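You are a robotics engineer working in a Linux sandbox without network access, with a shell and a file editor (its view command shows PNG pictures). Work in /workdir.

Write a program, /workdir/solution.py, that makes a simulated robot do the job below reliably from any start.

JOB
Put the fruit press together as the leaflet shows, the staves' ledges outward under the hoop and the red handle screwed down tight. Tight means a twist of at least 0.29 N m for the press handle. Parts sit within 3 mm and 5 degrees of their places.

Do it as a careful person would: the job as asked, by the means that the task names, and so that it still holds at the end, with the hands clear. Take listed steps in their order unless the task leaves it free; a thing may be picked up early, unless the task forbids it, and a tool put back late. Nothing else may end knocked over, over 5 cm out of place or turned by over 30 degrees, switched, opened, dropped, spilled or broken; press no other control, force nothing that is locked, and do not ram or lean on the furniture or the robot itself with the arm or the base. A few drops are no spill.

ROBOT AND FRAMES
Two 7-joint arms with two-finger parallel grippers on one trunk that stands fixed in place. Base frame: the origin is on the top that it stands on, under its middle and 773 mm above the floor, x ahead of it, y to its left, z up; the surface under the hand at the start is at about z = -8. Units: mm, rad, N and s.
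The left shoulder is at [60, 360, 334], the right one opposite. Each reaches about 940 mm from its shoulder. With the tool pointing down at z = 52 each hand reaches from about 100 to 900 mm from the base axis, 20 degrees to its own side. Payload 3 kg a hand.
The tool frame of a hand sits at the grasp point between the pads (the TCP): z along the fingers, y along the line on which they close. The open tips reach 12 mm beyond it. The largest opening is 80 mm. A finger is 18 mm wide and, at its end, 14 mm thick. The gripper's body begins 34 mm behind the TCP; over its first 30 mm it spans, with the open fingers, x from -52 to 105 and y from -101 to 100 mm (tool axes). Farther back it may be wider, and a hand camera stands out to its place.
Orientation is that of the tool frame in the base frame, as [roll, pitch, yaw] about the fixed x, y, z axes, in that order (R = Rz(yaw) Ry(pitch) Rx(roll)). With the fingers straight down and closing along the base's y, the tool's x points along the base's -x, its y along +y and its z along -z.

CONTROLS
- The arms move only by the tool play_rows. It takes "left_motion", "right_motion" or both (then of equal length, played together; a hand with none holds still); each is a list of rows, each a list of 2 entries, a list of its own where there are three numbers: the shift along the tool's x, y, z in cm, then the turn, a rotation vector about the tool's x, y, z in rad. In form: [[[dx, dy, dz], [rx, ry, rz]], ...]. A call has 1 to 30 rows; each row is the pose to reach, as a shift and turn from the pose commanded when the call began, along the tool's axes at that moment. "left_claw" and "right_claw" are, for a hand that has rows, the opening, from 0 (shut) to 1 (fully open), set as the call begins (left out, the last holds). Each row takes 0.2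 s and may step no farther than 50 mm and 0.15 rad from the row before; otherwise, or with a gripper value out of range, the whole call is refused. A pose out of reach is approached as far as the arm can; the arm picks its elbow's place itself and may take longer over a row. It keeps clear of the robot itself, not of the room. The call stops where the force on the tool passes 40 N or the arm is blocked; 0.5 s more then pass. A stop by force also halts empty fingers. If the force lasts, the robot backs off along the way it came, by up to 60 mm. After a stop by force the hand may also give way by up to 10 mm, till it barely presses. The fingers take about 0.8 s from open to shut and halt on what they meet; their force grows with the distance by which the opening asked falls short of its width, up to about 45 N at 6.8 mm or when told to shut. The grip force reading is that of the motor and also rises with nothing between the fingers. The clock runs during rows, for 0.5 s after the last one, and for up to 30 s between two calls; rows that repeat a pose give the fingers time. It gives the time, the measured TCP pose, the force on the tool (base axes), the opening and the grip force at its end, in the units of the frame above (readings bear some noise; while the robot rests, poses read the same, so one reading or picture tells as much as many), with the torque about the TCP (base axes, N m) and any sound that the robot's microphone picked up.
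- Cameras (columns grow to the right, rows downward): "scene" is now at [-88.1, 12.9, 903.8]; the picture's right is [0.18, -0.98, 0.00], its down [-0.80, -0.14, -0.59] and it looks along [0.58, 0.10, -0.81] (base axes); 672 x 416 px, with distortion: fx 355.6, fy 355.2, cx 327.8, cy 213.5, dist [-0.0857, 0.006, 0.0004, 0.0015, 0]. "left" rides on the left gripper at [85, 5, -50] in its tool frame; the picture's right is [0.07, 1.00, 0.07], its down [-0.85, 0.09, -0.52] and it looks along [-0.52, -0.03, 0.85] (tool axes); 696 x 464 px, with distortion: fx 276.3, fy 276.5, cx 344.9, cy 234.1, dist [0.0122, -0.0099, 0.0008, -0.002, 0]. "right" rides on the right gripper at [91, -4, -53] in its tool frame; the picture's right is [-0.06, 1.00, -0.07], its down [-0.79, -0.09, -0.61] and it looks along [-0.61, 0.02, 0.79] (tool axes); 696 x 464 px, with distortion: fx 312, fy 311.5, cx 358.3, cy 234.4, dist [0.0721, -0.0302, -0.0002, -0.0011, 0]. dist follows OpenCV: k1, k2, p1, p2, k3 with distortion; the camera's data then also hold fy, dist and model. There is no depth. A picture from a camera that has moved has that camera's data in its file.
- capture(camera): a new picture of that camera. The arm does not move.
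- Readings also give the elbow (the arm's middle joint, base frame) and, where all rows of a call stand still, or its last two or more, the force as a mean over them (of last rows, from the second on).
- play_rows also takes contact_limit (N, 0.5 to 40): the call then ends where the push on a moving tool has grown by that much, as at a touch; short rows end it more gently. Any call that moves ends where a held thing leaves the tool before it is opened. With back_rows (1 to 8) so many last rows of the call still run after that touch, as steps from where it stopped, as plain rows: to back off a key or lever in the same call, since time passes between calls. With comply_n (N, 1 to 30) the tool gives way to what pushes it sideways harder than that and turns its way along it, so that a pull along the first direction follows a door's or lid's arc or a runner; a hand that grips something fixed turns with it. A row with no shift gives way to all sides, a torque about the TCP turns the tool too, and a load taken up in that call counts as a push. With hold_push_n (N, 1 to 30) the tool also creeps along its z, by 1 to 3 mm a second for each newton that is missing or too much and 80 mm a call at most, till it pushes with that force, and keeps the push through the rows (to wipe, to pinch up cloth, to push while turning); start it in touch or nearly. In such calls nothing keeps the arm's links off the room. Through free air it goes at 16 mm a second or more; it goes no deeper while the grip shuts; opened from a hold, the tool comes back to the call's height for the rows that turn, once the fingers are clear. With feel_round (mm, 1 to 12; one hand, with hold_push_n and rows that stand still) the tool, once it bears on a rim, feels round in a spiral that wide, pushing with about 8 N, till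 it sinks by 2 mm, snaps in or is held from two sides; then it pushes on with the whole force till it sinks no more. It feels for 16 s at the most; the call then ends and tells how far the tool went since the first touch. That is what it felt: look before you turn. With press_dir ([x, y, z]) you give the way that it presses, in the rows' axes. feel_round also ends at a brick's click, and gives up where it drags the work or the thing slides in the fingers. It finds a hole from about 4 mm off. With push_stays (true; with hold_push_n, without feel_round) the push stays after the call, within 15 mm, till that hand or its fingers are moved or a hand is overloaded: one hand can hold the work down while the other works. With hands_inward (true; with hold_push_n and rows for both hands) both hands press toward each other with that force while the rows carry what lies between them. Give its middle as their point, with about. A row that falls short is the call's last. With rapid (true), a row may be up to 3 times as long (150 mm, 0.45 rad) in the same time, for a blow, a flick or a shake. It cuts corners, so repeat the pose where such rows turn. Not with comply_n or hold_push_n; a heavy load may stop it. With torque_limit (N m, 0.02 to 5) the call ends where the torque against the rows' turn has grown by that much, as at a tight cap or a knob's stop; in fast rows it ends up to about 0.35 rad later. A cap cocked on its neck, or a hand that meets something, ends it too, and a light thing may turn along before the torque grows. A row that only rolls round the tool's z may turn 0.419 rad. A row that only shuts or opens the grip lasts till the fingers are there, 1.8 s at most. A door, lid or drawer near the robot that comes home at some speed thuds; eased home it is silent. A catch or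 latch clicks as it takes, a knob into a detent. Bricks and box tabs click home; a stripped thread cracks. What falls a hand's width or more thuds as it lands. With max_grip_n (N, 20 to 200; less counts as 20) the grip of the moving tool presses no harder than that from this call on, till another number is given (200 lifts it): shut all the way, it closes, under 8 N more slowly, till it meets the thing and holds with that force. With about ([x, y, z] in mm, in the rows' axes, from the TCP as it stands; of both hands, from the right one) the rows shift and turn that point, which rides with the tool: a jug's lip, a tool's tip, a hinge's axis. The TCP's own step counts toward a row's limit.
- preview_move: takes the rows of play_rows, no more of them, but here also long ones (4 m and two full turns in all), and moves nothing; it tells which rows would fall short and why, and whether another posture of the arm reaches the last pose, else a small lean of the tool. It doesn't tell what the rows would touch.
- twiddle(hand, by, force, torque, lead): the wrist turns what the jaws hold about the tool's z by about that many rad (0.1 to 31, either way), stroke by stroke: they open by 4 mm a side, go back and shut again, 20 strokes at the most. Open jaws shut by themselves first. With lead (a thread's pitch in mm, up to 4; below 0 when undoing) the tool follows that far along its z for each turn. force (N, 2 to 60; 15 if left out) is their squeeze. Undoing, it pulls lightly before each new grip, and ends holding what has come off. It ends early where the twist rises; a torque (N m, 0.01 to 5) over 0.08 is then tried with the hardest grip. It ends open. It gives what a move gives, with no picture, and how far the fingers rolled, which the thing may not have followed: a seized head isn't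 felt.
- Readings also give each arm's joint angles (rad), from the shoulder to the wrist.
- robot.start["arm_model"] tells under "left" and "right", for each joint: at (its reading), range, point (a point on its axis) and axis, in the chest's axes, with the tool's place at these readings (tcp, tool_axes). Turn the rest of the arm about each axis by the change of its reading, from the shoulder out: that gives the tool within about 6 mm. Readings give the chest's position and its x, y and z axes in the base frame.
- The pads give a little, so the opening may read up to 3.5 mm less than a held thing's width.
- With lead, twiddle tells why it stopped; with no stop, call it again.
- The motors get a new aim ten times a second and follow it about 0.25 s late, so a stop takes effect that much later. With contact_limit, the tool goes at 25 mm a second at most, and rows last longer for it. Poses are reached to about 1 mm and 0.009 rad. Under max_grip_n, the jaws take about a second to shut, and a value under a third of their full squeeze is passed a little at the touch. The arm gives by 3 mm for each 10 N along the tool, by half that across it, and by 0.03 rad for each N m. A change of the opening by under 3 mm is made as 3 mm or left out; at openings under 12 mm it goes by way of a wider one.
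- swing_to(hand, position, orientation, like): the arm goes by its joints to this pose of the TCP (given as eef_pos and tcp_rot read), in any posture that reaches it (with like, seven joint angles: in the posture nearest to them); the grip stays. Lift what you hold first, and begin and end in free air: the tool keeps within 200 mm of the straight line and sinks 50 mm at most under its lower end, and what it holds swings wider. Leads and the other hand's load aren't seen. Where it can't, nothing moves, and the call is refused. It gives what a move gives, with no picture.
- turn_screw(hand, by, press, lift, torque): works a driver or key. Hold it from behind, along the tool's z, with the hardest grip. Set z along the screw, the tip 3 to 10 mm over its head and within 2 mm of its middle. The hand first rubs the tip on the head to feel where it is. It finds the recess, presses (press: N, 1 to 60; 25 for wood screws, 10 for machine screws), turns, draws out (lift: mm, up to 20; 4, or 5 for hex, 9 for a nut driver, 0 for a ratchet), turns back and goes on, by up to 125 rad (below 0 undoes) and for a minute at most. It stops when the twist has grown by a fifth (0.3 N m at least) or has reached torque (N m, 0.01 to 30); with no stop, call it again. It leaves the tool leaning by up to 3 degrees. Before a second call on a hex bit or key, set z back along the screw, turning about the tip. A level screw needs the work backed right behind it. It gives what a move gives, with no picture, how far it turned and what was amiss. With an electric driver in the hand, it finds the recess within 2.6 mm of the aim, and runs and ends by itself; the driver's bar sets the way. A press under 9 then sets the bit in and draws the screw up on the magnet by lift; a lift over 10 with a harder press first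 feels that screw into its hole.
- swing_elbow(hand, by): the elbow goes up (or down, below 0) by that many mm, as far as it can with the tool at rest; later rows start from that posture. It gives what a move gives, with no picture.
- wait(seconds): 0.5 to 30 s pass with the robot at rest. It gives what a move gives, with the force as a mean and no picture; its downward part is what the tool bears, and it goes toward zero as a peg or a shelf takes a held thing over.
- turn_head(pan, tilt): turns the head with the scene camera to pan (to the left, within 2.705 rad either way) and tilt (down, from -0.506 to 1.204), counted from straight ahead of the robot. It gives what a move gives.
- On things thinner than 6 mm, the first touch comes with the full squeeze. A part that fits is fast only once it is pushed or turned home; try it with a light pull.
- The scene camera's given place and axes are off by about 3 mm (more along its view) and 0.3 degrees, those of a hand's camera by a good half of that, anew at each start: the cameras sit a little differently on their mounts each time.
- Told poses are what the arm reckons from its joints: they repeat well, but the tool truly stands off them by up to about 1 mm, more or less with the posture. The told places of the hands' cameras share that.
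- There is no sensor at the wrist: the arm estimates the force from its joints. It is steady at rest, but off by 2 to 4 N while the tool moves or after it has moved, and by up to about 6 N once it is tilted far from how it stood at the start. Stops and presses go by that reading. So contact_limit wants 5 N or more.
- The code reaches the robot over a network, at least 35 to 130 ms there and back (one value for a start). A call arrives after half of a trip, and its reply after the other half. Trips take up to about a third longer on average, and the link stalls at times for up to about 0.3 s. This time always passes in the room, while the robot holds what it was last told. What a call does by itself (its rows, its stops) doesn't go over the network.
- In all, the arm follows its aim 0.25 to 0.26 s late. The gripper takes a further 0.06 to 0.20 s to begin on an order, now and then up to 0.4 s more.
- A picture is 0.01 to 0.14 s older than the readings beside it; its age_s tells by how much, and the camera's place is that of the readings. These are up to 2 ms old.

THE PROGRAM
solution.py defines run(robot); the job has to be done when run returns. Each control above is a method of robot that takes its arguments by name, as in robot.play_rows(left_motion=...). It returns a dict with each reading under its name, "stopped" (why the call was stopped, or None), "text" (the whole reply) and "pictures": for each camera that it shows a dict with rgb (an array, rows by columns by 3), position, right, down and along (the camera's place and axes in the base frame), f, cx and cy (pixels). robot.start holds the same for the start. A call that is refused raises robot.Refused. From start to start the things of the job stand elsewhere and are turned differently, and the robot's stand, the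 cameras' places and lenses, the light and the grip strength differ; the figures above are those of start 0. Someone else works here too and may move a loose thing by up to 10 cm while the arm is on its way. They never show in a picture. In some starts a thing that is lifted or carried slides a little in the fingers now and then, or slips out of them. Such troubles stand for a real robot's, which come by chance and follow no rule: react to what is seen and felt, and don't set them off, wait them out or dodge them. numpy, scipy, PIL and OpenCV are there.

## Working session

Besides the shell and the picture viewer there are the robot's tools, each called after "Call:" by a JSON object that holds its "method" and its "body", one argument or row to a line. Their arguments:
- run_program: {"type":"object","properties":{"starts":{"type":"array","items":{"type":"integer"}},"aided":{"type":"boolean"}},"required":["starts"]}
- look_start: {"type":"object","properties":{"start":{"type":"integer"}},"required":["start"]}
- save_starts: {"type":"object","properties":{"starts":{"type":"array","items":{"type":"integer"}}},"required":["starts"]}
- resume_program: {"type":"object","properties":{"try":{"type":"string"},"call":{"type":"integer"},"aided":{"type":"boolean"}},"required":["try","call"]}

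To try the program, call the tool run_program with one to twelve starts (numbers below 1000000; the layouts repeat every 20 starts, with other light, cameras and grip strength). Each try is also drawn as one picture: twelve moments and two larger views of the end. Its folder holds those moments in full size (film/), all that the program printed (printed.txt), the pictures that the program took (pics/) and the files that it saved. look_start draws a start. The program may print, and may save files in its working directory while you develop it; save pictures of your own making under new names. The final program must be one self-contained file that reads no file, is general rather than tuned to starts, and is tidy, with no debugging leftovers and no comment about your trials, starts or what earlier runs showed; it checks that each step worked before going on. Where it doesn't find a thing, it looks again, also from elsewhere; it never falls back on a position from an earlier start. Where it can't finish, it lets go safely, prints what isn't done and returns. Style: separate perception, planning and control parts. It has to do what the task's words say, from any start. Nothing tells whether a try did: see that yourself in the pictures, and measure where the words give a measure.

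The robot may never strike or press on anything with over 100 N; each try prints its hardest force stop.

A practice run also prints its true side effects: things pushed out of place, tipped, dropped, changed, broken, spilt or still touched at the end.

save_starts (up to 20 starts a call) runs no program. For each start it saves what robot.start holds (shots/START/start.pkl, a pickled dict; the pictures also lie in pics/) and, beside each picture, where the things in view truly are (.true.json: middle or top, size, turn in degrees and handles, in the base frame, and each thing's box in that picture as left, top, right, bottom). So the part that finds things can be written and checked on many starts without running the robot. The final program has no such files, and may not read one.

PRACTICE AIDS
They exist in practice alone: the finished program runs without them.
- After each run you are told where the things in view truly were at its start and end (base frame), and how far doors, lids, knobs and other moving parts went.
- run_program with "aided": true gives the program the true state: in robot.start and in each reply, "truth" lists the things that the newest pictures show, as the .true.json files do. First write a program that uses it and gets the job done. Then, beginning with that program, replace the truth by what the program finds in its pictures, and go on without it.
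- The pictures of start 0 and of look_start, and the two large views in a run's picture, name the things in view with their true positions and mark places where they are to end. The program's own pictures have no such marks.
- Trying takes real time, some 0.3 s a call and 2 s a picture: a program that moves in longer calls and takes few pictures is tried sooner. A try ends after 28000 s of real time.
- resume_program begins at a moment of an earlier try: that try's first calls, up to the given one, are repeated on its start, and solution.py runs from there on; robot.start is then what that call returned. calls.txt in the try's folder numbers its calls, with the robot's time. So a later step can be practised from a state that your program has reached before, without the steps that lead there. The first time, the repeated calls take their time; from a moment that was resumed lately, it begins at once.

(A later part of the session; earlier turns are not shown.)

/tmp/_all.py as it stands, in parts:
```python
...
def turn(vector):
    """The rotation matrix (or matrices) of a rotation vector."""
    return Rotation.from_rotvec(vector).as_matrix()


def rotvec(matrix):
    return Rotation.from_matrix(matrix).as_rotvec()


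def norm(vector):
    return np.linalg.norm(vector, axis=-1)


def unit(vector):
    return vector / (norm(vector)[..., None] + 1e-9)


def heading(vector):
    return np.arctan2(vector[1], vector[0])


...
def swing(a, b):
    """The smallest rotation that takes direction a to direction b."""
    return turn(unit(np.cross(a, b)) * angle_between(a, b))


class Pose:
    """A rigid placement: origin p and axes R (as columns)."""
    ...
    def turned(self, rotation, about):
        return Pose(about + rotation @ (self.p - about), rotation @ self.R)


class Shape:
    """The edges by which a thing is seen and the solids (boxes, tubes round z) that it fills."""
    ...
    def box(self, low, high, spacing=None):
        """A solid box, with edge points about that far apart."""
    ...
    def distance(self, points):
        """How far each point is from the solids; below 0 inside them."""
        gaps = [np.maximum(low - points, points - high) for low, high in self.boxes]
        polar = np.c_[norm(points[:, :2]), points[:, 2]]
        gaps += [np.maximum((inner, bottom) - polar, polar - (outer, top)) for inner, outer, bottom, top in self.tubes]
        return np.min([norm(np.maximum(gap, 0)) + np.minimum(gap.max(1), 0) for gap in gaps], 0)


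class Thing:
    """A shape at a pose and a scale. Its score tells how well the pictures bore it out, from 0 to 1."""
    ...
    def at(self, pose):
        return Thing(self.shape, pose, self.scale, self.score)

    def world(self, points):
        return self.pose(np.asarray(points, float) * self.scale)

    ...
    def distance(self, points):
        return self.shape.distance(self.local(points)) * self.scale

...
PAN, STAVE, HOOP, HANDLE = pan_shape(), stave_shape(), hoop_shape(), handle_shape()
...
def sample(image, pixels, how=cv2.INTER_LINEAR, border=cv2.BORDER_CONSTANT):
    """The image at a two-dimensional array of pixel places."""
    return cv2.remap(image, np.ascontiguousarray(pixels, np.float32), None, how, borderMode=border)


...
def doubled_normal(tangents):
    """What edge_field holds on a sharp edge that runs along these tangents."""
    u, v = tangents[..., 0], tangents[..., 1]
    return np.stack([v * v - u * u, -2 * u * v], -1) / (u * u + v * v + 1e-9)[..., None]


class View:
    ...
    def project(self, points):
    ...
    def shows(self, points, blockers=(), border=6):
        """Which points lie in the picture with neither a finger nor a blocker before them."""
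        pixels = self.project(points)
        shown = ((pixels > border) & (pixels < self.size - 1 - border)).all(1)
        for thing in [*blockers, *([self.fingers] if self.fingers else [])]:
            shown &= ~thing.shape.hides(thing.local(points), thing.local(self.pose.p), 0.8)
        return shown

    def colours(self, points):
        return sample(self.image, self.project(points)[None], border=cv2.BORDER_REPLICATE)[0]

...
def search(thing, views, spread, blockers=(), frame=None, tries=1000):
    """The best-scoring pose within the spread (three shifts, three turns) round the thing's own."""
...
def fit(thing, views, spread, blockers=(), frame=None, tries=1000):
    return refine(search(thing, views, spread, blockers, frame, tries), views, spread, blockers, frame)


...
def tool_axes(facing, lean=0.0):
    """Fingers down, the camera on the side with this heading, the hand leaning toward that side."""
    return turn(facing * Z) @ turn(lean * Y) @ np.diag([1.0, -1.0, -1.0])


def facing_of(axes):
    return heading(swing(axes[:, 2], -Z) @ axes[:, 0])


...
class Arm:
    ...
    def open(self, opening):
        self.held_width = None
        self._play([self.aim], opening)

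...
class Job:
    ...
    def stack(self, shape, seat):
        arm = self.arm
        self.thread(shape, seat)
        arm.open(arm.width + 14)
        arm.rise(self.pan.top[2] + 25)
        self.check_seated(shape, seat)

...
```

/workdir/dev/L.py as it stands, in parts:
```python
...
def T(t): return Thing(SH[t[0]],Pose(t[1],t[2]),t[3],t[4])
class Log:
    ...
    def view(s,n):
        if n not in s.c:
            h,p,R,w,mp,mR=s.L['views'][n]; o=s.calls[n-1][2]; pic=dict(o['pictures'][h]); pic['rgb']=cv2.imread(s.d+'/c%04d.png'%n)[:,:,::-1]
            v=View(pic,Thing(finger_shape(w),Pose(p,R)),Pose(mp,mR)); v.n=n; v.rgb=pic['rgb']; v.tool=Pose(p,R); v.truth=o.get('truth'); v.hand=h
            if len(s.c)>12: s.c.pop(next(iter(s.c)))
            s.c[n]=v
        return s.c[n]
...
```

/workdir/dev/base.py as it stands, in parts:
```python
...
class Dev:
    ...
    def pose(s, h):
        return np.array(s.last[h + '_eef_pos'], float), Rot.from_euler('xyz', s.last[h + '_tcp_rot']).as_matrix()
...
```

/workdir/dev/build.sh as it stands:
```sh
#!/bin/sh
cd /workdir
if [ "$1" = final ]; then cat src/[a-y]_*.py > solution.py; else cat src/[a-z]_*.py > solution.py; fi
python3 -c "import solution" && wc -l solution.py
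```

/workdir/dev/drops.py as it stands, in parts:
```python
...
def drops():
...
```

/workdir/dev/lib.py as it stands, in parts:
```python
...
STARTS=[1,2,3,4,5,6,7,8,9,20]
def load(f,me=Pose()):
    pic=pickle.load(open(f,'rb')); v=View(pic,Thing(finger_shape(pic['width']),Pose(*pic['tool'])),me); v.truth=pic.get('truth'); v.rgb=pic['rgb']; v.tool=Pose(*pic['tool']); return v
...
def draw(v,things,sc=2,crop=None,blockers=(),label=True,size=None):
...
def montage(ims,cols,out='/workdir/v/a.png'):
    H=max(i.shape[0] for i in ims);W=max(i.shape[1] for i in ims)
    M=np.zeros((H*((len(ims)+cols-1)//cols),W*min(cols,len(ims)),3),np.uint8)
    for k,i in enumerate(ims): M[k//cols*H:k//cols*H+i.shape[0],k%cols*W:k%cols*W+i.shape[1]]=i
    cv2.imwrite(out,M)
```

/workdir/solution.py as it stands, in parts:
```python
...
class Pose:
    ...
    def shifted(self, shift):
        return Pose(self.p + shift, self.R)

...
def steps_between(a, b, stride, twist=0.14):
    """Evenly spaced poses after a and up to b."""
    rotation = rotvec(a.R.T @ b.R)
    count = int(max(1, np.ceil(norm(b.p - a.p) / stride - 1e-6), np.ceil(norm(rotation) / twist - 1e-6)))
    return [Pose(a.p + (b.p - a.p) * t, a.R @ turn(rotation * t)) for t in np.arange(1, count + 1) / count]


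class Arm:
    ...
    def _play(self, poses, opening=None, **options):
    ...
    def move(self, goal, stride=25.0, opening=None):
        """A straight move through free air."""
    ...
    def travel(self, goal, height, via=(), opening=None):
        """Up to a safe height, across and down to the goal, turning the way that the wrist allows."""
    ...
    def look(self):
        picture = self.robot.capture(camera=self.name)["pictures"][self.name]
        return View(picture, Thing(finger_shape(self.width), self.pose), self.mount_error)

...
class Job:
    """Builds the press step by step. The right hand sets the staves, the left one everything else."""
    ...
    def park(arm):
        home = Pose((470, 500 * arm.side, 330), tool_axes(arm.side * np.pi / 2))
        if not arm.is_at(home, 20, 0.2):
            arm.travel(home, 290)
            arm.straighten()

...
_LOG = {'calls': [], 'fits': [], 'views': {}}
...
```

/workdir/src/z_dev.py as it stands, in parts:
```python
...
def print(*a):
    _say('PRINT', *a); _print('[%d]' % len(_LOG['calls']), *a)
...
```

```bash
cd /workdir && cat dev/lib.py; ls runs | tail -60 | tr '\n' ' '; du -sh runs; df -h /workdir | tail -1; ls shots 2>/dev/null | tr '\n' ' '; cd dev && python3 drops.py
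```

```text
import glob,os,pickle,sys,time
_src=''.join(open(f).read() for f in sorted(glob.glob('/workdir/src/[a-y]_*.py')))
open('/tmp/_all.py','w').write(_src)
exec(compile(_src,'/tmp/_all.py','exec'))
np.set_printoptions(precision=2,suppress=True,linewidth=170)
STARTS=[1,2,3,4,5,6,7,8,9,20]
def load(f,me=Pose()):
    pic=pickle.load(open(f,'rb')); v=View(pic,Thing(finger_shape(pic['width']),Pose(*pic['tool'])),me); v.truth=pic.get('truth'); v.rgb=pic['rgb']; v.tool=Pose(*pic['tool']); return v
def ds(s,n,me=Pose()): return load(f'/workdir/runs/012_start{s}/{n}.pkl',me)
COLS=[(0,255,0),(255,255,0),(255,0,255),(0,255,255),(255,128,0),(255,255,255)]
def draw(v,things,sc=2,crop=None,blockers=(),label=True,size=None):
    rgb=getattr(v,'rgb',None); rgb=v.image.astype(np.uint8) if rgb is None else rgb
    if isinstance(crop,(int,float)):
        c=v.project(things[0].middle); crop=(c[0]-crop,c[1]-crop,c[0]+crop,c[1]+crop)
    if crop is None: crop=(0,0,rgb.shape[1],rgb.shape[0])
    if size: sc=size/(crop[2]-crop[0])
    M=np.array([[sc,0,-crop[0]*sc],[0,sc,-crop[1]*sc]],float)
    im=cv2.warpAffine(np.ascontiguousarray(rgb[:,:,::-1]),M,(int(round((crop[2]-crop[0])*sc)),int(round((crop[3]-crop[1])*sc))),flags=cv2.INTER_CUBIC)
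    for t,c in zip(things,COLS*50):
        P=t if isinstance(t,np.ndarray) else t.world(v.visible_edges(t,[b for b in blockers if b is not t])[:,0])
        for p in (v.project(P)-crop[:2])*sc:
            if np.abs(p).max()<9000: cv2.circle(im,tuple(np.round(p*16).astype(int).tolist()),12,c,-1,cv2.LINE_AA,4)
        if label and not isinstance(t,np.ndarray):
            p=(v.project(t.middle)-crop[:2])*sc
            if np.abs(p).max()<9000: cv2.putText(im,'%s %.2f'%(t.shape.name[:5],t.score),(int(p[0])+12,int(p[1])) if label is True else (2,12),0,.4,c,1)
    return im
def montage(ims,cols,out='/workdir/v/a.png'):
    H=max(i.shape[0] for i in ims);W=max(i.shape[1] for i in ims)
    M=np.zeros((H*((len(ims)+cols-1)//cols),W*min(cols,len(ims)),3),np.uint8)
    for k,i in enumerate(ims): M[k//cols*H:k//cols*H+i.shape[0],k%cols*W:k%cols*W+i.shape[1]]=i
    cv2.imwrite(out,M)
002_start1 003_start0 004_start0 005_start0 006_start0 007_start0 008_start0 009_start0 010_start0 011_start0 012_start1 012_start2 012_start20 012_start3 012_start4 012_start5 012_start6 012_start7 012_start8 012_start9 013_start0 013_start3 014_start0 014_start3 014_start5 015_start0 015_start1 015_start2 015_start3 015_start4 015_start5 016_start1 017_start1 018_start0 018_start1 018_start2 018_start3 018_start4 018_start6 018_start7 018_start8 018_start9 019_start1 020_start21 020_start23 020_start25 020_start28 2.3G	runs
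/dev/vda        252G  3.8G   78G   5% /
0 1 2 3 4 5 6 7 8 9 020_21 35 4 drain r42 [(4, 59, 0)]; 020_21 63 4 hoop r37 [(13, 35, 3)]; 020_21 91 4 press r151 [(57, 54, 3)]; 020_21 119 4 block r151 [(11, 12, 11)]; 020_21 157 4 handl r314 []; 020_21 234 4 stave r286 [(18, 50, 0)]; 020_21 262 4 stave r139 [(73, 14, 90)]; 020_21 290 4 stave r64 [(21, 49, 72)]; 020_21 318 4 stave r258 [(183, 31, 64), (143, 14, 90), (74, 50, 9), (38, 13, 84), (53, 23, 77)]; 020_21 346 4 stave r128 [(71, 5, 84)]; 020_21 374 4 stave r362 [(43, 27, 101)]; 020_23 35 4 drain r148 [(8, 34, 8)]; 020_23 63 4 hoop r316 [(23, 14, 0)]; 020_23 102 4 block r230 [(20, 14, 0)]; 020_23 146 4 handl r184 []; 020_23 174 4 drain r112 [(27, 33, 8)]; 020_23 221 4 stave r168 [(63, 7, 90)]; 020_23 249 4 stave r217 [(72, 14, 84)]; 020_23 277 4 stave r227 [(67, 20, 90)]; 020_23 305 4 stave r149 [(41, 6, 84)]; 020_23 333 4 stave r93 [(69, 17, 84)]; 020_23 361 4 stave r158 [(21, 12, 84), (12, 14, 96)]; 020_23 389 4 stave r100 [(41, 6, 84), (59, 17, 102)]; 020_23 417 4 stave r61 [(52, 21, 105)]; 020_23 445 4 stave r195 [(60, 18, 102), (48, 15, 96)]; 020_23 473 4 stave r229 [(66, 14, 84)]; 020_25 35 4 drain r144 [(3, 35, 7)]; 020_25 63 4 hoop r215 [(29, 29, 14)]; 020_25 91 4 press r80 [(74, 49, 138)]; 020_25 119 4 block r102 [(13, 6, 0)]; 020_25 158 4 handl r233 []; 020_25 186 4 drain r84 [(119, 27, 110)]; 020_25 232 4 stave r90 [(26, 45, 0)]; 020_25 260 4 stave r177 [(74, 6, 84)]; 020_25 288 4 stave r87 [(45, 18, 114)]; 020_25 316 4 stave r322 [(66, 21, 90)]; 020_25 344 4 stave r51 [(25, 75, 0)]; 020_25 372 4 stave r135 [(51, 14, 85)]; 020_25 401 4 stave r137 [(55, 22, 89), (123, 21, 90)]; 020_25 429 4 stave r64 [(71, 17, 105), (74, 6, 84)]; 020_25 457 4 stave r49 [(94, 11, 103), (153, 13, 75)]; 020_25 485 4 stave r194 [(77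, 21, 90)]; 020_28 50 4 drain r349 [(18, 37, 0)]; 020_28 78 4 hoop r185 [(0, 11, 5)]; 020_28 106 4 press r241 [(9, 22, 0)]; 020_28 134 4 block r215 [(2, 7, 0)]; 020_28 162 3 washe r127 []; 020_28 192 4 handl r406 []; 020_28 220 3 drain r105 [(86, 22, 117)]; 020_28 268 4 stave r78 [(52, 13, 81)]; 020_28 296 4 stave r123 [(70, 50, 9), (37, 27, 90), (80, 14, 90)]; 020_28 324 4 stave r111 [(25, 20, 79), (13, 31, 121), (46, 13, 78)]; 020_28 352 4 stave r95 [(65, 14, 90), (17, 12, 75), (3, 25, 105)]; 020_28 380 4 stave r207 [(63, 19, 90)]; 020_28 408 4 stave r239 [(46, 24, 91)]; 020_28 436 4 stave r235 [(44, 29, 60)]; 020_28 464 4 stave r68 [(40, 32, 91), (35, 25, 104)]; 020_28 492 4 stave r121 [(80, 26, 100), (119, 29, 61), (42, 21, 104)]; 
```

View /workdir/start0/pics/000_scene.png

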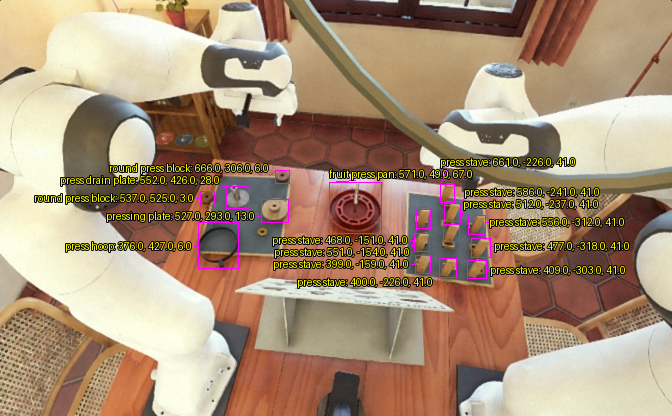

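```bash
cd /workdir && ls runs/012_start3 | tr '\n' ' '; cd dev; cat > ik.py <<'E'
from L import *
l=Log('018_1'); M=l.L['start']['arm_model']
if __name__=='__main__':
    print(M.keys() if hasattr(M,'keys') else M); print(M['left'])
E
python3 ik.py; python3 -c "import cv2;print(cv2.__version__)"
```

```text
calls.txt film film.png leaflet.pkl left_cal0.pkl left_cal1.pkl left_cal2.pkl left_cal3.pkl left_cal4.pkl left_cal5.pkl pa0.pkl pa1.pkl pa2.pkl pics printed.txt right_cal0.pkl right_cal1.pkl right_cal2.pkl right_cal3.pkl right_cal4.pkl right_cal5.pkl right_over.pkl solution.py st0.pkl st1.pkl st2.pkl dict_keys(['left', 'right'])
{'at': [0.07889, -0.08762, -0.00489, 2.18253, -0.00017, 1.0458, 0.07365], 'range': [[-2.86234, 2.86234], [-1.72788, 1.72788], [-2.86234, 2.86234], [0.10472, 3.03687], [-2.86234, 2.86234], [-0.57596, 3.12414], [-3.64774, 2.07694]], 'point': [[60.0, 360.0, 0.0], [60.0, 360.0, 0.0], [32.4, 362.2, 314.8], [114.4, 356.1, 322.0], [487.1, 328.4, 201.3], [487.1, 328.4, 201.3], [574.9, 321.8, 94.4]], 'axis': [[0.0, 0.0, -1.0], [0.0788, 0.9969, 0.0], [0.0873, -0.0069, -0.9962], [0.074, 0.9973, -0.0004], [-0.8634, 0.0643, 0.5005], [0.0741, 0.9973, -0.0003], [-0.0008, 0.0004, 1.0]], 'slides': [False, False, False, False, False, False, False], 'tcp': [575.0, 321.8, -5.6], 'tool_axes': [[-1.0, 0.0005, -0.0008], [0.0005, 1.0, -0.0004], [0.0008, -0.0004, -1.0]]}
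4.12.0
```

```bash
cd /workdir/dev; python3 - <<'E'
from lib import *
ims=[]
for s in STARTS:
    p=pickle.load(open(f'/workdir/runs/012_start{s}/leaflet.pkl','rb'))
    ims.append(cv2.resize(p['rgb'][:,:,::-1],None,fx=.6,fy=.6,interpolation=cv2.INTER_AREA))
montage(ims[:9],3)
E
```

```text
(no output)
```

View /workdir/v/a.png

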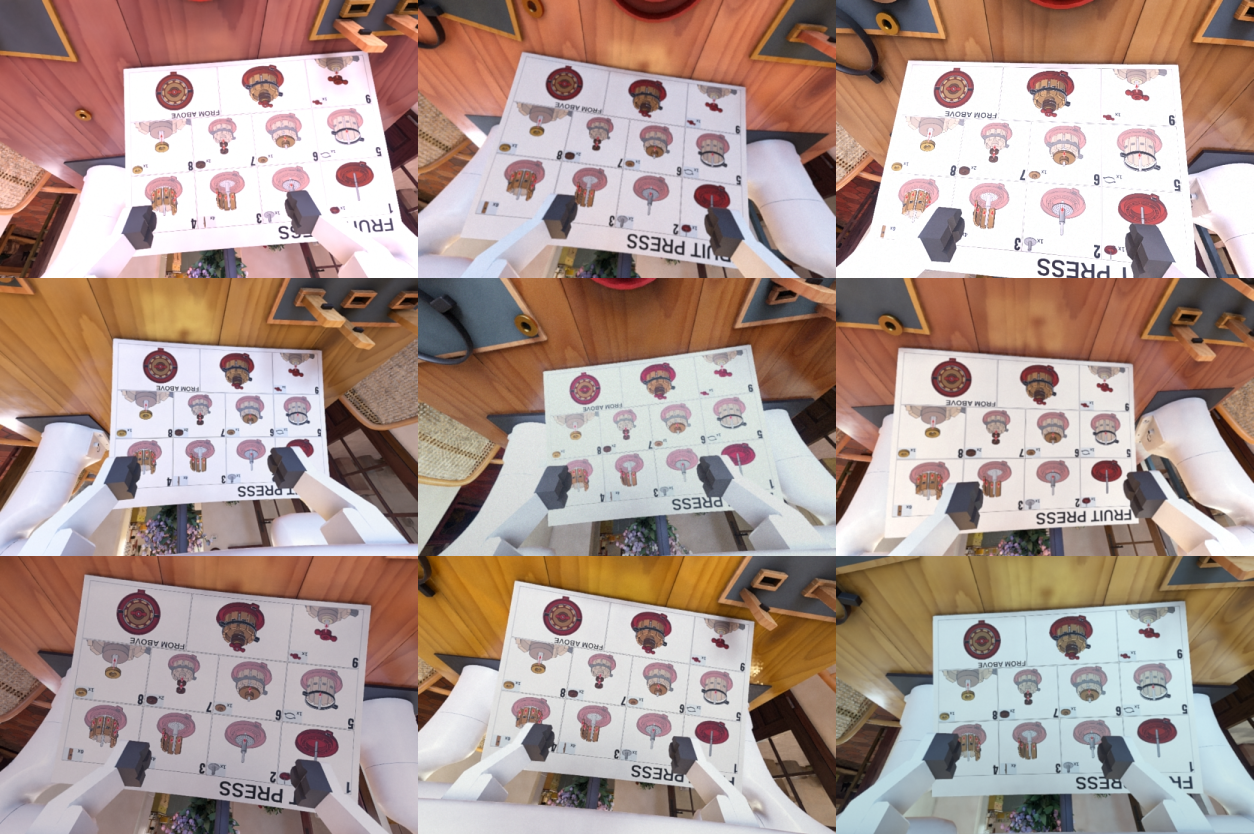

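```bash
cd /workdir/dev; cat > ik.py <<'E'
from L import *
from scipy.optimize import least_squares
l=Log('018_1'); M=l.L['start']['arm_model']; CH=np.array([0,0,334.])
def fk(h,q,pts=False):
    m=M[h]; P=Pose(); J=[]
    for a,p,ax,x in zip(m['at'],m['point'],m['axis'],q):
        J.append(P(np.array(p)+CH)); P=P@Pose().turned(turn(np.array(ax)*(x-a)),np.array(p)+CH)
    t=P@Pose(np.array(m['tcp'])+CH,turn(rotvec(np.array(m['tool_axes']).T)))
    return (t,J) if pts else t
def ik(h,pose):
    rg=np.array(M[h]['range']); side=1 if h=='left' else -1; best=None
    az=-side*heading(pose.p-[60,360*side,0])
    for q7 in (-2.8,-.8,1.2):
        q0=np.array([az,-.2,0,2.2,0,.9,q7])
        def f(q):
            t=fk(h,q); return np.r_[(t.p-pose.p)/100,rotvec(pose.R.T@t.R),.01*q[2],.02*((q-rg.mean(1))/np.diff(rg)[:,0]*2)**9]
        r=least_squares(f,q0,bounds=rg.T,max_nfev=60)
        if best is None or r.cost<best.cost: best=r
    return best.x,norm(best.fun[:6])
if __name__=='__main__':
  for H,psi,tilt in (((600,-100,300),-1.57,.785),((620,-100,300),-2.0,.6),((620,-100,300),-1.57,.6)):
    print(H,psi,tilt)
    G=Pose(H,tool_axes(psi,np.pi/2-tilt)); print(' giver',*ik('right',G),fk('right',ik('right',G)[0],1)[1][4])
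    for k in range(8):
        R=np.stack([-G.z,-G.y,-G.x],1)@turn(k*np.pi/4*Z); S=Pose(G.p+40*G.x,R)
        print('  ',k,*ik('left',S@Pose((0,0,91),tool_axes(0,.16))))
E
python3 ik.py
```

```text
(600, -100, 300) -1.57 0.785
 giver [ 0.29  0.13  0.    2.1   1.    0.94 -1.92] 3.0702320252137754e-10 [ 517.47 -225.36  467.46]
   0 [ 0.71  0.28 -0.15  1.81  0.78  0.85  1.67] 0.00014880890766467614
   1 [-0.52  0.82  1.34  1.79 -0.24  0.8  -3.25] 0.000149307814492955
   2 [ 0.44  0.33  0.08  1.74  0.9   1.01 -3.17] 8.11297767524949e-05
   3 [ 0.51  0.31  0.    1.81  1.09  0.98 -2.53] 3.869148774032636e-07
   4 [ 0.54  0.27  0.    1.89  1.21  0.84 -1.83] 9.188102681052257e-10
   5 [ 0.58  0.23  0.    1.94  1.21  0.68 -1.04] 1.0676403929288082e-09
   6 [ 0.61  0.22 -0.    1.94  1.04  0.59 -0.11] 1.7701635286043463e-10
   7 [ 0.61  0.24 -0.    1.9   0.82  0.66  0.86] 1.9595413334191897e-07
(620, -100, 300) -2.0 0.6
 giver [ 0.35  0.09  0.    2.2   1.51  0.63 -2.01] 4.7847203485513733e-08 [ 485.45 -203.02  447.83]
   0 [ 0.6   0.51 -0.07  1.37  0.5   1.25  1.52] 3.8153246681284976e-05
   1 [-0.22  1.15  1.46  1.2  -0.66  1.48 -3.43] 0.00036170398193844646
   2 [ 0.39  0.65  0.16  1.17  0.51  1.47 -3.19] 7.535662849850525e-05
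   3 [ 0.47  0.6   0.    1.27  0.72  1.43 -2.51] 2.777459889956452e-07
   4 [ 0.48  0.52  0.    1.42  0.8   1.27 -1.8 ] 3.4619452828738665e-11
   5 [ 0.5   0.44  0.    1.55  0.8   1.1  -1.03] 2.9393697888256406e-12
   6 [ 0.54  0.41 -0.    1.58  0.69  1.01 -0.18] 1.8625858969235665e-11
   7 [ 0.55  0.43 -0.    1.52  0.54  1.06  0.7 ] 2.5295121355153902e-08
(620, -100, 300) -1.57 0.6
 giver [ 0.23  0.2   0.    2.04  1.19  1.05 -2.07] 2.4938184858224274e-09 [ 542.99 -247.12  451.64]
   0 [ 1.02  0.41 -0.53  1.62  0.69  1.02  1.8 ] 0.00030667070925946284
   1 [-0.19  0.6   0.95  1.58 -0.02  0.99 -3.33] 0.00023989470592405604
   2 [ 0.51  0.41  0.02  1.57  0.67  1.09 -2.96] 1.5608753938205405e-05
   3 [ 0.52  0.37  0.    1.66  0.83  1.   -2.29] 3.2442188544506515e-08
   4 [ 0.55  0.32  0.    1.76  0.91  0.84 -1.58] 7.150290279774088e-12
   5 [ 0.59  0.29 -0.    1.82  0.86  0.68 -0.75] 1.1872323832317958e-11
   6 [ 0.61  0.28 -0.    1.83  0.66  0.64  0.2 ] 4.78289773376265e-11
   7 [ 0.61  0.31 -0.    1.75  0.48  0.75  1.12] 2.1605917653887803e-06
```

```bash
cd /workdir/dev; python3 - <<'E'
from drops import *
D=list(drops()); ims=[]
for i in (8,20,36):
    l,s,spot,ns,pan=D[i]
    for n in ns[:2]: ims.append(draw(l.view(n),[],1.3,(110,60,590,380)))
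    print(l.name,ns,s.name,[ (round(facing_of(l.view(n).tool.R),2)) for n in ns])
montage(ims,2)
E
```

```text
020_21 [318, 321, 324, 327] stave [np.float64(-0.1), np.float64(-1.5), np.float64(-2.9), np.float64(1.99)]
020_23 [333, 336, 339, 342] stave [np.float64(-0.1), np.float64(-1.5), np.float64(-2.9), np.float64(1.98)]
020_25 [344, 347, 350, 353] stave [np.float64(-0.1), np.float64(-1.5), np.float64(-2.9), np.float64(1.98)]
```

View /workdir/v/a.png

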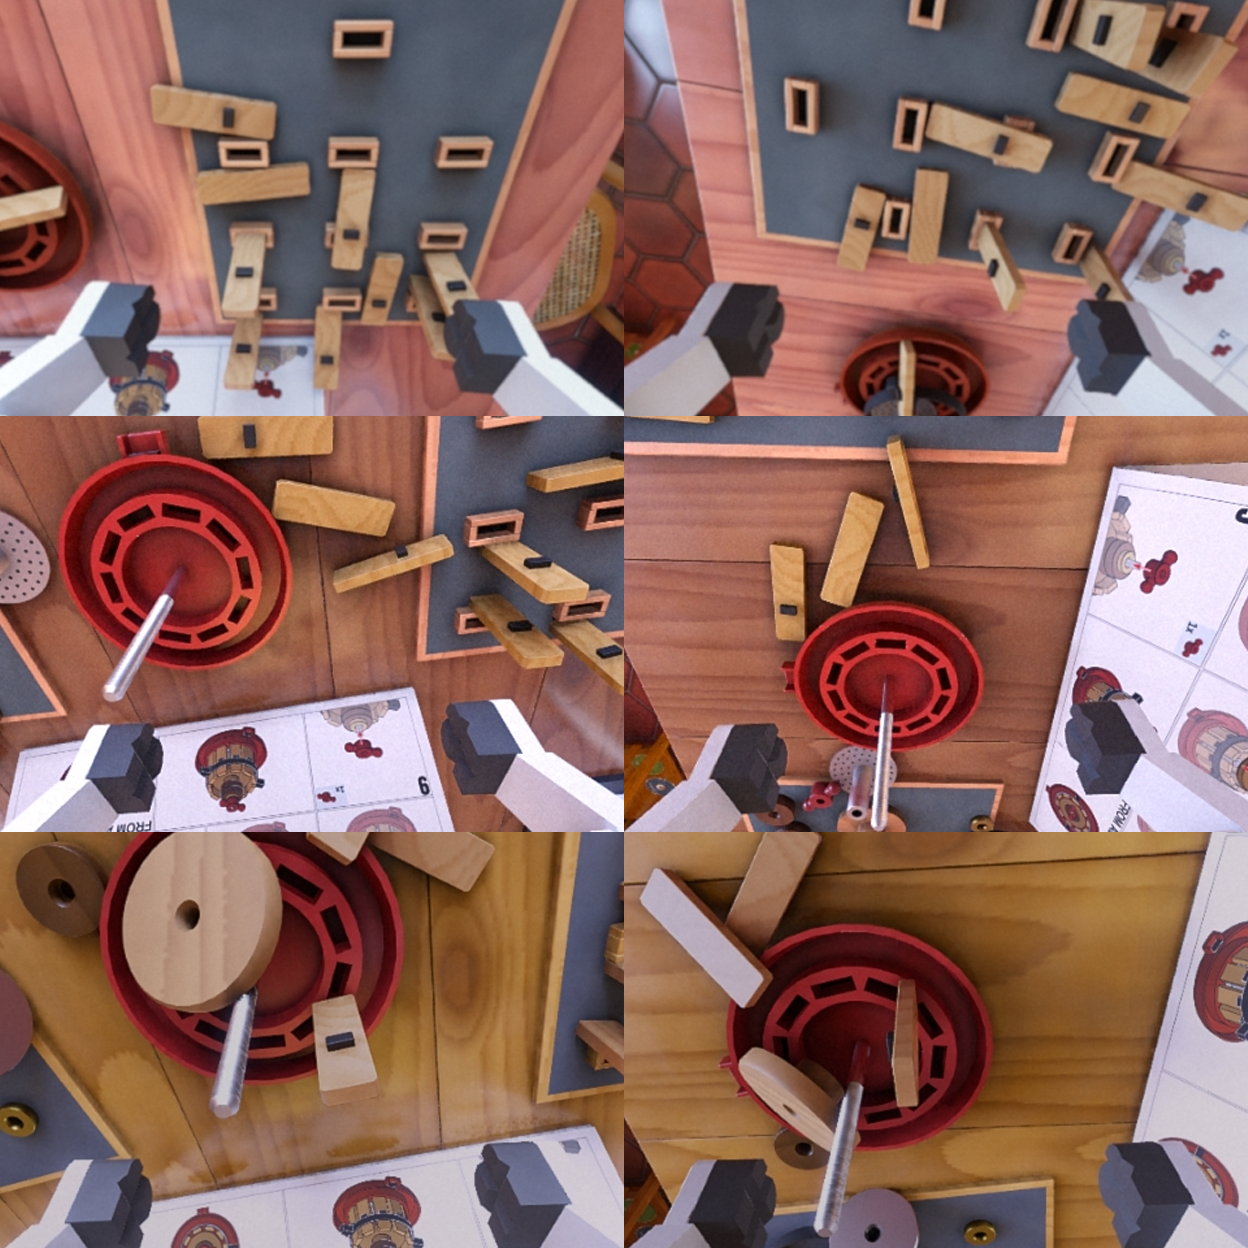

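```bash
cd /workdir/dev; cat > f1.py <<'E'
def rays(view,pixels):
    flat=cv2.undistortPoints(((pixels-view.centre)/view.focal).reshape(-1,1,2),np.eye(3),np.array(view.dist))
    return np.c_[flat[:,0],np.ones(len(flat))]@view.pose.R.T
def support(view,points,tangents):
    pixels=view.project(points)
    return (sample(view.field,pixels)*doubled_normal(view.project(points+0.3*tangents)-pixels)).sum(-1)
def segments(view):
    red,green,blue=cv2.split(view.toned); lsd=cv2.createLineSegmentDetector(cv2.LSD_REFINE_NONE)
    found=[lsd.detect(np.clip(g,0,255).astype(np.uint8))[0] for g in (1.4*(green-385),128+2.0*(red-blue-30),128+3*(green-blue))]
    return np.concatenate([f.reshape(-1,2,2) for f in found if f is not None])
def straight_edges(views,centre,radius):
    heights=centre[2]+np.arange(0,130,2.5)
    pairs=np.array(list(itertools.product(heights,heights)))
    found=[]
    for view in views:
        eye=view.pose.p
        for segment in segments(view):
            sight=rays(view,segment)
            if norm(segment[1]-segment[0])<30 or sight[:,2].max()>-0.3: continue
            ends=eye+sight*((pairs-eye[2])/sight[:,2])[...,None]
            middle,span=ends.mean(1),ends[:,1]-ends[:,0]
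            fits=(norm(span)>40)&(norm(span)<95)&(norm((middle-centre)[:,:2])<radius)&(pairs.min(1)<centre[2]+50)
            if fits.any():
                middle,span=middle[fits],span[fits]
                points=middle[:,None]+span[:,None]*np.linspace(-.45,.45,8)[:,None]
                scores=sum(support(o,points,unit(span)[:,None]).mean(1).clip(0)**2 for o in views if o is not view)
                best=np.argmax(scores); m,s=middle[best],span[best]
                beyond=m+unit(s)*(np.array([[-1],[1]])*(95-norm(s)/2+np.arange(0,24,4)))[...,None]
                goes_on=np.mean([support(o,beyond,unit(s)).mean(1) for o in views],0).max()
                found.append((scores[best]/(len(views)-1),m,s,goes_on))
    found.sort(key=lambda e:-e[0]*norm(e[2]))
    return found
E
cat > t20.py <<'E'
from drops import *
exec(open('f1.py').read())
D=[d for d in drops() if d[1] is STAVE]
def truth(l,ns):
    return list({str(x['centre']):x for k in ns for x in l.truth(k) if 'stave' in x['name']}.values())
if __name__=='__main__':
  for l,s,spot,ns,pan in D[::3]:
    V=[l.view(n) for n in ns]; c=np.r_[spot[:2],pan.pose.p[2]]; t=time.time(); E=straight_edges(V,c,170)
    E=[e for e in E if e[0]>.15 and e[3]<.45]
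    out=[]
    for x in truth(l,ns):
        if norm((x['centre']-c)[:2])<150:
            r=[k for k,e in enumerate(E) if norm(np.cross(e[1]-x['centre'],unit(e[2])))<18 and norm(e[1]-x['centre'])<32 and abs(abs(unit(e[2])[2])-abs(np.cos(np.radians(x['tilt']))))<.12]
            out.append((x['tilt'],r[:2]))
    print(l.name,ns[0],len(E),'%.1fs'%(time.time()-t),out)
E
python3 t20.py
```

```text
020_21 234 299 2.2s [(0, [23, 24]), (0, [15, 17]), (0, [1, 5]), (0, [13, 16]), (0, [0, 2])]
020_21 318 438 2.5s [(0, [83, 89]), (90, [18, 21]), (9, [93, 96]), (84, [4, 5]), (77, [0, 1]), (90, [26, 28])]
020_23 221 283 2.0s [(0, [17, 22]), (0, [13, 14]), (90, [0, 1])]
020_23 305 398 2.3s [(0, [29, 38]), (0, [47, 72]), (90, [28, 31]), (84, [0, 1]), (90, [8, 10])]
020_23 389 494 2.7s [(0, [70, 71]), (84, [1, 2]), (84, [0, 14]), (102, [0, 11]), (84, [4, 7]), (90, [17, 31])]
020_23 473 417 2.5s [(102, [4, 7]), (84, [6, 8]), (84, [0, 1]), (84, [44, 51]), (96, [44, 51]), (90, [25, 26]), (84, [58, 59])]
020_25 288 501 2.9s [(84, [31, 36]), (114, [0, 1]), (0, [27, 30])]
020_25 372 563 3.1s [(0, [54, 57]), (85, [8, 11]), (0, [49, 62]), (90, [15, 28]), (84, [30, 32]), (113, [0, 1]), (0, [25, 27])]
020_25 457 604 3.2s [(103, [0, 2]), (103, [1, 4]), (85, [16, 21]), (84, [46, 48]), (0, [23, 38])]
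020_28 296 448 2.6s [(0, [55, 75]), (9, [23, 86]), (90, [7, 18]), (90, [0, 1]), (90, [7, 18])]
020_28 380 411 2.5s [(0, [87, 120]), (0, [83, 91]), (0, [138, 145]), (0, [105, 108]), (90, [14, 18]), (90, [2, 3]), (75, [24, 78]), (105, [8, 12]), (90, [0, 1]), (78, [33, 39])]
020_28 464 451 2.5s [(91, [7, 9]), (88, [32, 36]), (90, [12, 14]), (90, [1, 4]), (80, [191]), (104, [0, 2]), (90, [8, 18]), (78, [10, 13])]
```

```bash
cd /workdir; sh dev/build.sh; cat >> solution.py <<'E'
def _run(robot):
    job=Job(robot); g,r=job.right,job.left
    job.park(g); job.park(r)
    G=Pose((600,-100,300),tool_axes(-1.9,0.95))
    g.travel(G,300,opening=25)
    for k in (0,6,4,2):
        S=Pose(G.p+45*G.x+5*G.z,np.stack([-G.z,-G.y,-G.x],1)@turn(k*np.pi/4*Z))
        P=S@Pose((0,0,86),tool_axes(0,.16))
        try:
            r.travel(P.shifted(-90*P.z),300,opening=42)
            for d in (28,10,0,-8):
                Q=P.shifted(-d*P.z); r._play(steps_between(r.aim,Q,8)+[Q]); o=_LOG['calls'][-1][2]
                print(k,d,round(norm(r.pose.p-Q.p),1),r.force,o['stopped'],r.joints if d==0 else '')
                if d==0: r.look(); g.look()
            r.move(P.shifted(-90*P.z))
        except Exception as e: print(k,e,_LOG['calls'][-1][2].get('text','')[:300])
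E
```

```text
1291 solution.py
```

Call:
{"method": "run_program", "body": {
  "starts": [1],
  "aided": true
}}

```text
start 1: the program ran to its end; ended at 74 s after 46 calls; force stops 0; side effects: none; picture: runs/021_start1/film.png
truly, at the start (base frame, mm): fruit press pan middle [584.0, -1.0, 70.0], turned 115.0 degrees; press drain plate middle [672.0, 335.0, 30.0], turned -50.0 degrees; press stave middle [482.0, -367.0, 44.0], turned 77.0 degrees; press stave middle [449.0, -278.0, 44.0], turned 94.0 degrees; press stave middle [448.0, -202.0, 44.0], turned 84.0 degrees; press stave middle [516.0, -375.0, 44.0], turned 95.0 degrees; press stave middle [514.0, -300.0, 44.0], turned 85.0 degrees; press stave middle [544.0, -215.0, 44.0], turned 87.0 degrees; press stave middle [597.0, -367.0, 44.0], turned 74.0 degrees; press stave middle [590.0, -300.0, 44.0], turned 86.0 degrees; press stave middle [620.0, -218.0, 44.0], turned 87.0 degrees; press stave middle [676.0, -298.0, 44.0], turned 94.0 degrees; press hoop middle [520.0, 347.0, 8.0], turned 111.0 degrees; pressing plate middle [581.0, 223.0, 15.0], turned -76.0 degrees; round press block middle [741.0, 242.0, 8.0], turned 148.0 degrees; round press block middle [769.0, 462.0, 0.0], turned -78.0 degrees
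truly, at the end (base frame, mm): fruit press pan middle [584.0, -1.0, 70.0], turned 115.0 degrees; press drain plate middle [672.0, 335.0, 30.0], turned -50.0 degrees; press stave middle [482.0, -367.0, 44.0], turned 77.0 degrees; press stave middle [449.0, -278.0, 44.0], turned 94.0 degrees; press stave middle [448.0, -202.0, 44.0], turned 84.0 degrees; press stave middle [516.0, -375.0, 44.0], turned 95.0 degrees; press stave middle [514.0, -300.0, 44.0], turned 85.0 degrees; press stave middle [544.0, -215.0, 44.0], turned 87.0 degrees; press stave middle [597.0, -367.0, 44.0], turned 74.0 degrees; press stave middle [590.0, -300.0, 44.0], turned 86.0 degrees; press stave middle [620.0, -218.0, 44.0], turned 87.0 degrees; press stave middle [676.0, -298.0, 44.0], turned 94.0 degrees; press hoop middle [520.0, 347.0, 8.0], turned 111.0 degrees; pressing plate middle [581.0, 223.0, 15.0], turned -76.0 degrees; round press block middle [741.0, 242.0, 8.0], turned 148.0 degrees; round press block middle [769.0, 462.0, 0.0], turned -78.0 degrees
[10] 0 28 0.5 [0.4 0.6 1.1] None 
[11] 0 10 0.7 [0.5 0.5 0.4] None 
[12] 0 0 0.5 [1.3 0.2 0.1] None [0.41 0.42 0.2  1.56 0.42 1.09 1.64]
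[15] 0 -8 0.6 [1.3 0.7 0.2] None 
[20] 6 28 0.4 [1.  1.  1.5] None 
[21] 6 10 1.0 [0.8 1.9 1.4] None 
[22] 6 0 0.4 [0.5 2.1 1.6] None [ 0.25  0.35  0.36  1.76  0.6   0.81 -0.07]
[25] 6 -8 0.9 [0.9 3.  1.4] None 
[30] 4 28 0.6 [2.  1.  0.3] None 
[31] 4 10 0.3 [1.4 1.1 1. ] None 
[32] 4 0 0.7 [1.  1.7 1.4] None [ 0.08  0.46  0.52  1.64  0.64  1.02 -1.69]
[35] 4 -8 1.0 [1.  1.7 0.9] None 
[40] 2 28 0.7 [0.5 1.2 0.6] None 
[41] 2 10 0.6 [0.  1.  0.8] None 
[42] 2 0 0.5 [0.7 1.1 0.8] None [-0.01  0.61  0.7   1.44  0.28  1.22 -3.02]
[45] 2 -8 0.6 [0.8 0.8 0.9] None 
last step None calls 46 real 47
```

```bash
cd /workdir/dev; python3 L.py 0.45 4 021_1:13,23,33,43,14,24,34,44
```

```text
(no output)
```

View /workdir/v/a.png

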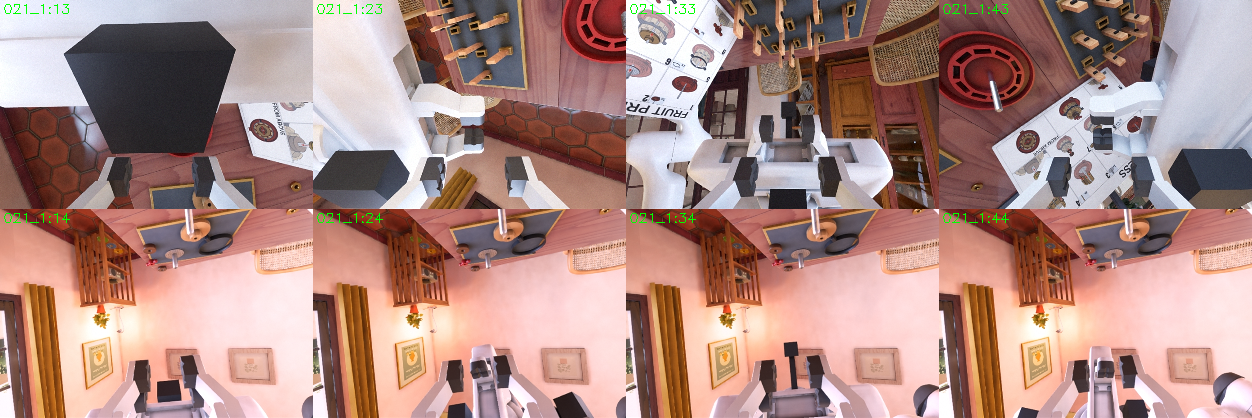

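```bash
cd /workdir/dev; cat >> f1.py <<'E'
def end_score(stave,views):
    out=[]
    for z in (0,90):
        pts=stave.world([[[x,y,z] for y in np.linspace(-10,10,6)] for x in (-4.4,4.4)]+[[[x,y,z] for x in np.linspace(-3,3,6)] for y in (-11,11)])
        tan=np.array([stave.pose.y]*2+[stave.pose.x]*2)[:,None]
        out.append(np.mean([support(v,pts,tan).mean(1).max() for v in views]))
    return out
def face_colour(stave,views):
    pts=stave.world([[0,0,z] for z in (8,18,44,72,82)])
    return np.median(np.concatenate([v.colours(pts) for v in views]),0)
def flips(stave):
    return [stave.at(stave.pose.turned(turn(np.pi*axis),stave.middle)) for axis in (0*X,*stave.pose.R.T)]
def darks(stave,views):
    probes=stave.world([[7.2,-2.5,56],[7.2,2.5,56],[0,0,72],[0,0,44],[0,0,82],[0,0,18],[0,0,8]])
    out=[]
    for v in views:
        if v.shows(probes[:2],[SLAT.at(stave.pose)]).all():
            red=v.colours(probes)[:,0]+1; out.append(round(float(1-red[:2].max()/np.median(red[2:])),2))
    return out
_s=Shape('slat'); _s.box((-4.4,-13,0),(4.4,13,90)); SLAT=Thing(_s,Pose())
def find_fallen(views,pan,centre,radius,blockers,count=40):
    SLAT.scale=pan.scale
    found,tried=[],[]
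    for score,middle,span,goes_on in straight_edges(views,centre,radius):
        ends=middle+np.outer((-.4,.4),span)
        if score<.15 or goes_on>.45 or any(t.distance(ends).max()<4 for t in [*blockers,*[f for f in found if f.score>.5]]): continue
        if any(norm(np.cross(ends-m,unit(s))).max()<2.5 and norm(middle-m)<25 for m,s in tried): continue
        tried.append((middle,span))
        if len(tried)>count: break
        frame=Pose(middle,swing(Z,unit(span)*np.sign(span[2]+1e-9))); slide=(95*pan.scale-norm(span))/2+3
        guess=max((search(Thing(STAVE,frame@Pose(-pan.scale*np.array([4.4,side*12.95,45])),pan.scale),views,(0,0,slide,0,0,np.pi),(),frame,500) for side in (-1,1)),key=lambda g:g.score)
        if guess.score>.3:
            g=fit(guess,views,(2,2,5,.05,.05,.2),blockers,Pose(guess.middle,guess.pose.R),300); g.k=len(tried); g.s0=guess.score; found.append(g)
    found.sort(key=lambda g:-g.score)
    out=[]
    for g in found:
        if all((o.distance(g.cloud)<2).mean()<.3 for o in out): out.append(g)
    return out
E
cat > t21.py <<'E'
from t20 import *
from multiprocessing import Pool
cv2.setNumThreads(1)
def one(i):
    l,s,spot,ns,pan=D[i]
    V=[l.view(n) for n in ns]; c=np.r_[spot[:2],pan.pose.p[2]]; t=time.time(); F=find_fallen(V,pan,c,170,[pan]); dt=time.time()-t
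    TT=truth(l,ns); rows=[]; hit=set()
    for g in F:
        k=int(np.argmin([norm(g.middle-x['centre']) for x in TT])); e=norm(g.middle-TT[k]['centre']); ok=e<6
        if ok: hit.add(k)
        fl=flips(g); tf=int(np.argmin([norm(f.world([2.6,0,45])-TT[k]['centre'])+abs(np.degrees(f.tilt)-TT[k]['tilt']) for f in fl]))
        rows.append(dict(i=i,ok=ok,e=e,t=(g.pose.p,g.pose.R,g.scale),score=g.score,k=g.k,s0=g.s0,ends=end_score(g,V),col=face_colour(g,V),darks=[darks(f,V) for f in fl],tf=tf,tilt=TT[k]['tilt']))
    miss=[(x['tilt'],round(norm((x['centre']-c)[:2]))) for k,x in enumerate(TT) if k not in hit and norm((x['centre']-c)[:2])<150]
    return i,dt,rows,miss
if __name__=='__main__':
    R=Pool(2).map(one,range(0,len(D),2),1); pickle.dump(R,open('/tmp/R.pkl','wb'))
    for i,dt,rows,miss in R:
        print(i,'%.0fs'%dt,'T',' '.join('%.2f/%.1f'%(r['score'],min(r['ends'])) for r in rows if r['ok']),'| F',' '.join('%.2f/%.1f/%.0f'%(r['score'],min(r['ends']),r['e']) for r in rows if not r['ok'] and r['score']>.38),'| miss',miss)
E
OMP_NUM_THREADS=1 OPENBLAS_NUM_THREADS=1 python3 t21.py
```

```text
0 8s T 0.78/0.8 0.69/0.5 0.69/0.6 0.68/0.7 0.62/0.7 0.57/0.7 0.54/0.7 | F  | miss []
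2 9s T 0.77/0.6 0.75/0.7 0.57/0.6 | F 0.45/0.4/75 0.43/0.1/68 0.41/0.3/63 0.41/0.2/20 0.41/0.5/63 0.39/0.2/57 | miss []
4 9s T 0.81/0.7 0.81/0.8 0.75/0.7 0.74/0.6 0.74/0.7 | F 0.45/0.2/57 0.44/0.5/63 0.41/0.4/79 0.41/0.6/29 | miss [(0, 118)]
6 9s T 0.86/0.9 0.76/0.7 0.75/0.6 0.74/0.8 | F 0.49/0.4/7 0.48/0.2/40 0.44/0.3/63 0.43/0.2/99 0.38/0.3/117 | miss []
8 10s T 0.86/0.5 0.86/0.8 0.71/0.6 0.69/0.6 0.69/0.7 0.66/0.7 0.62/0.6 0.58/0.7 0.53/0.7 | F 0.50/0.4/41 0.44/0.2/89 0.39/0.5/47 0.39/0.4/95 0.39/0.3/151 | miss []
10 10s T 0.83/0.7 0.80/0.9 0.71/0.9 0.67/0.7 0.61/0.6 | F 0.52/0.6/80 0.52/0.1/64 0.44/0.3/227 0.42/0.4/70 0.42/0.3/138 0.41/0.1/151 0.39/0.2/55 | miss []
12 11s T 0.86/0.9 0.86/0.7 0.83/0.8 0.78/0.5 0.75/0.8 0.74/0.7 0.65/0.5 | F 0.54/0.6/53 0.52/0.4/71 0.46/0.3/60 0.46/0.3/129 0.45/0.0/76 0.42/0.2/57 | miss []
14 11s T 0.89/0.9 0.83/0.9 0.83/0.9 0.78/0.9 0.73/0.9 0.72/0.8 0.69/0.8 0.65/0.5 | F 0.55/0.3/58 0.52/0.3/84 0.52/0.5/52 0.49/0.3/27 0.46/0.3/33 0.42/0.1/36 0.42/0.4/56 0.41/0.2/153 0.39/0.3/135 0.39/0.5/28 | miss []
16 9s T 0.79/0.6 0.73/0.8 0.72/0.7 0.66/0.7 | F 0.44/0.4/51 0.44/0.5/62 0.40/0.4/188 | miss []
18 9s T 0.78/0.8 0.74/0.5 0.72/0.8 0.56/0.1 | F 0.45/0.5/52 0.43/0.1/92 0.41/0.6/63 | miss []
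20 9s T 0.76/0.9 0.69/0.3 0.55/0.4 | F 0.45/0.5/192 0.41/0.2/120 | miss []
22 11s T 0.84/0.7 0.76/0.8 0.74/0.8 0.68/0.7 0.67/0.6 0.63/0.7 0.57/0.2 | F 0.54/0.3/66 0.45/0.2/65 0.42/0.4/157 0.42/0.4/61 0.40/0.1/59 | miss []
24 10s T 0.86/0.6 0.83/0.9 0.79/0.9 0.74/0.6 0.72/0.8 0.61/0.6 | F 0.54/0.4/61 0.50/0.4/66 | miss [(85, 64)]
26 10s T 0.73/0.4 0.70/0.7 0.64/0.7 0.62/0.6 | F 0.43/0.3/135 | miss [(0, 75), (0, 87)]
28 10s T 0.85/0.9 0.73/0.9 0.65/0.8 0.65/0.6 0.62/0.6 0.61/0.6 | F 0.51/0.5/64 0.47/0.4/74 0.45/0.6/129 0.42/0.2/96 0.39/0.4/59 0.38/0.4/39 | miss [(0, 142), (79, 25)]
30 11s T 0.77/0.6 0.77/0.9 0.75/0.8 0.74/0.9 0.69/0.4 0.68/0.8 0.62/0.8 0.61/0.7 | F 0.57/0.5/12 0.50/0.5/81 0.48/0.3/90 0.43/0.5/42 0.43/0.2/83 | miss [(0, 141), (75, 115)]
32 10s T 0.79/0.9 0.75/0.8 0.69/0.6 0.66/0.5 0.66/0.8 0.66/0.7 0.56/0.4 0.56/0.2 0.48/0.3 | F 0.49/0.3/63 0.46/0.2/69 0.38/0.2/72 | miss []
34 10s T 0.85/0.9 0.83/0.9 0.78/0.9 0.75/0.8 0.72/0.8 0.62/0.4 0.51/0.2 0.46/0.2 | F 0.58/0.6/12 0.48/0.4/86 0.46/0.2/62 0.46/0.2/98 0.39/0.3/98 0.38/0.6/111 | miss [(81, 30), (90, 66)]
```

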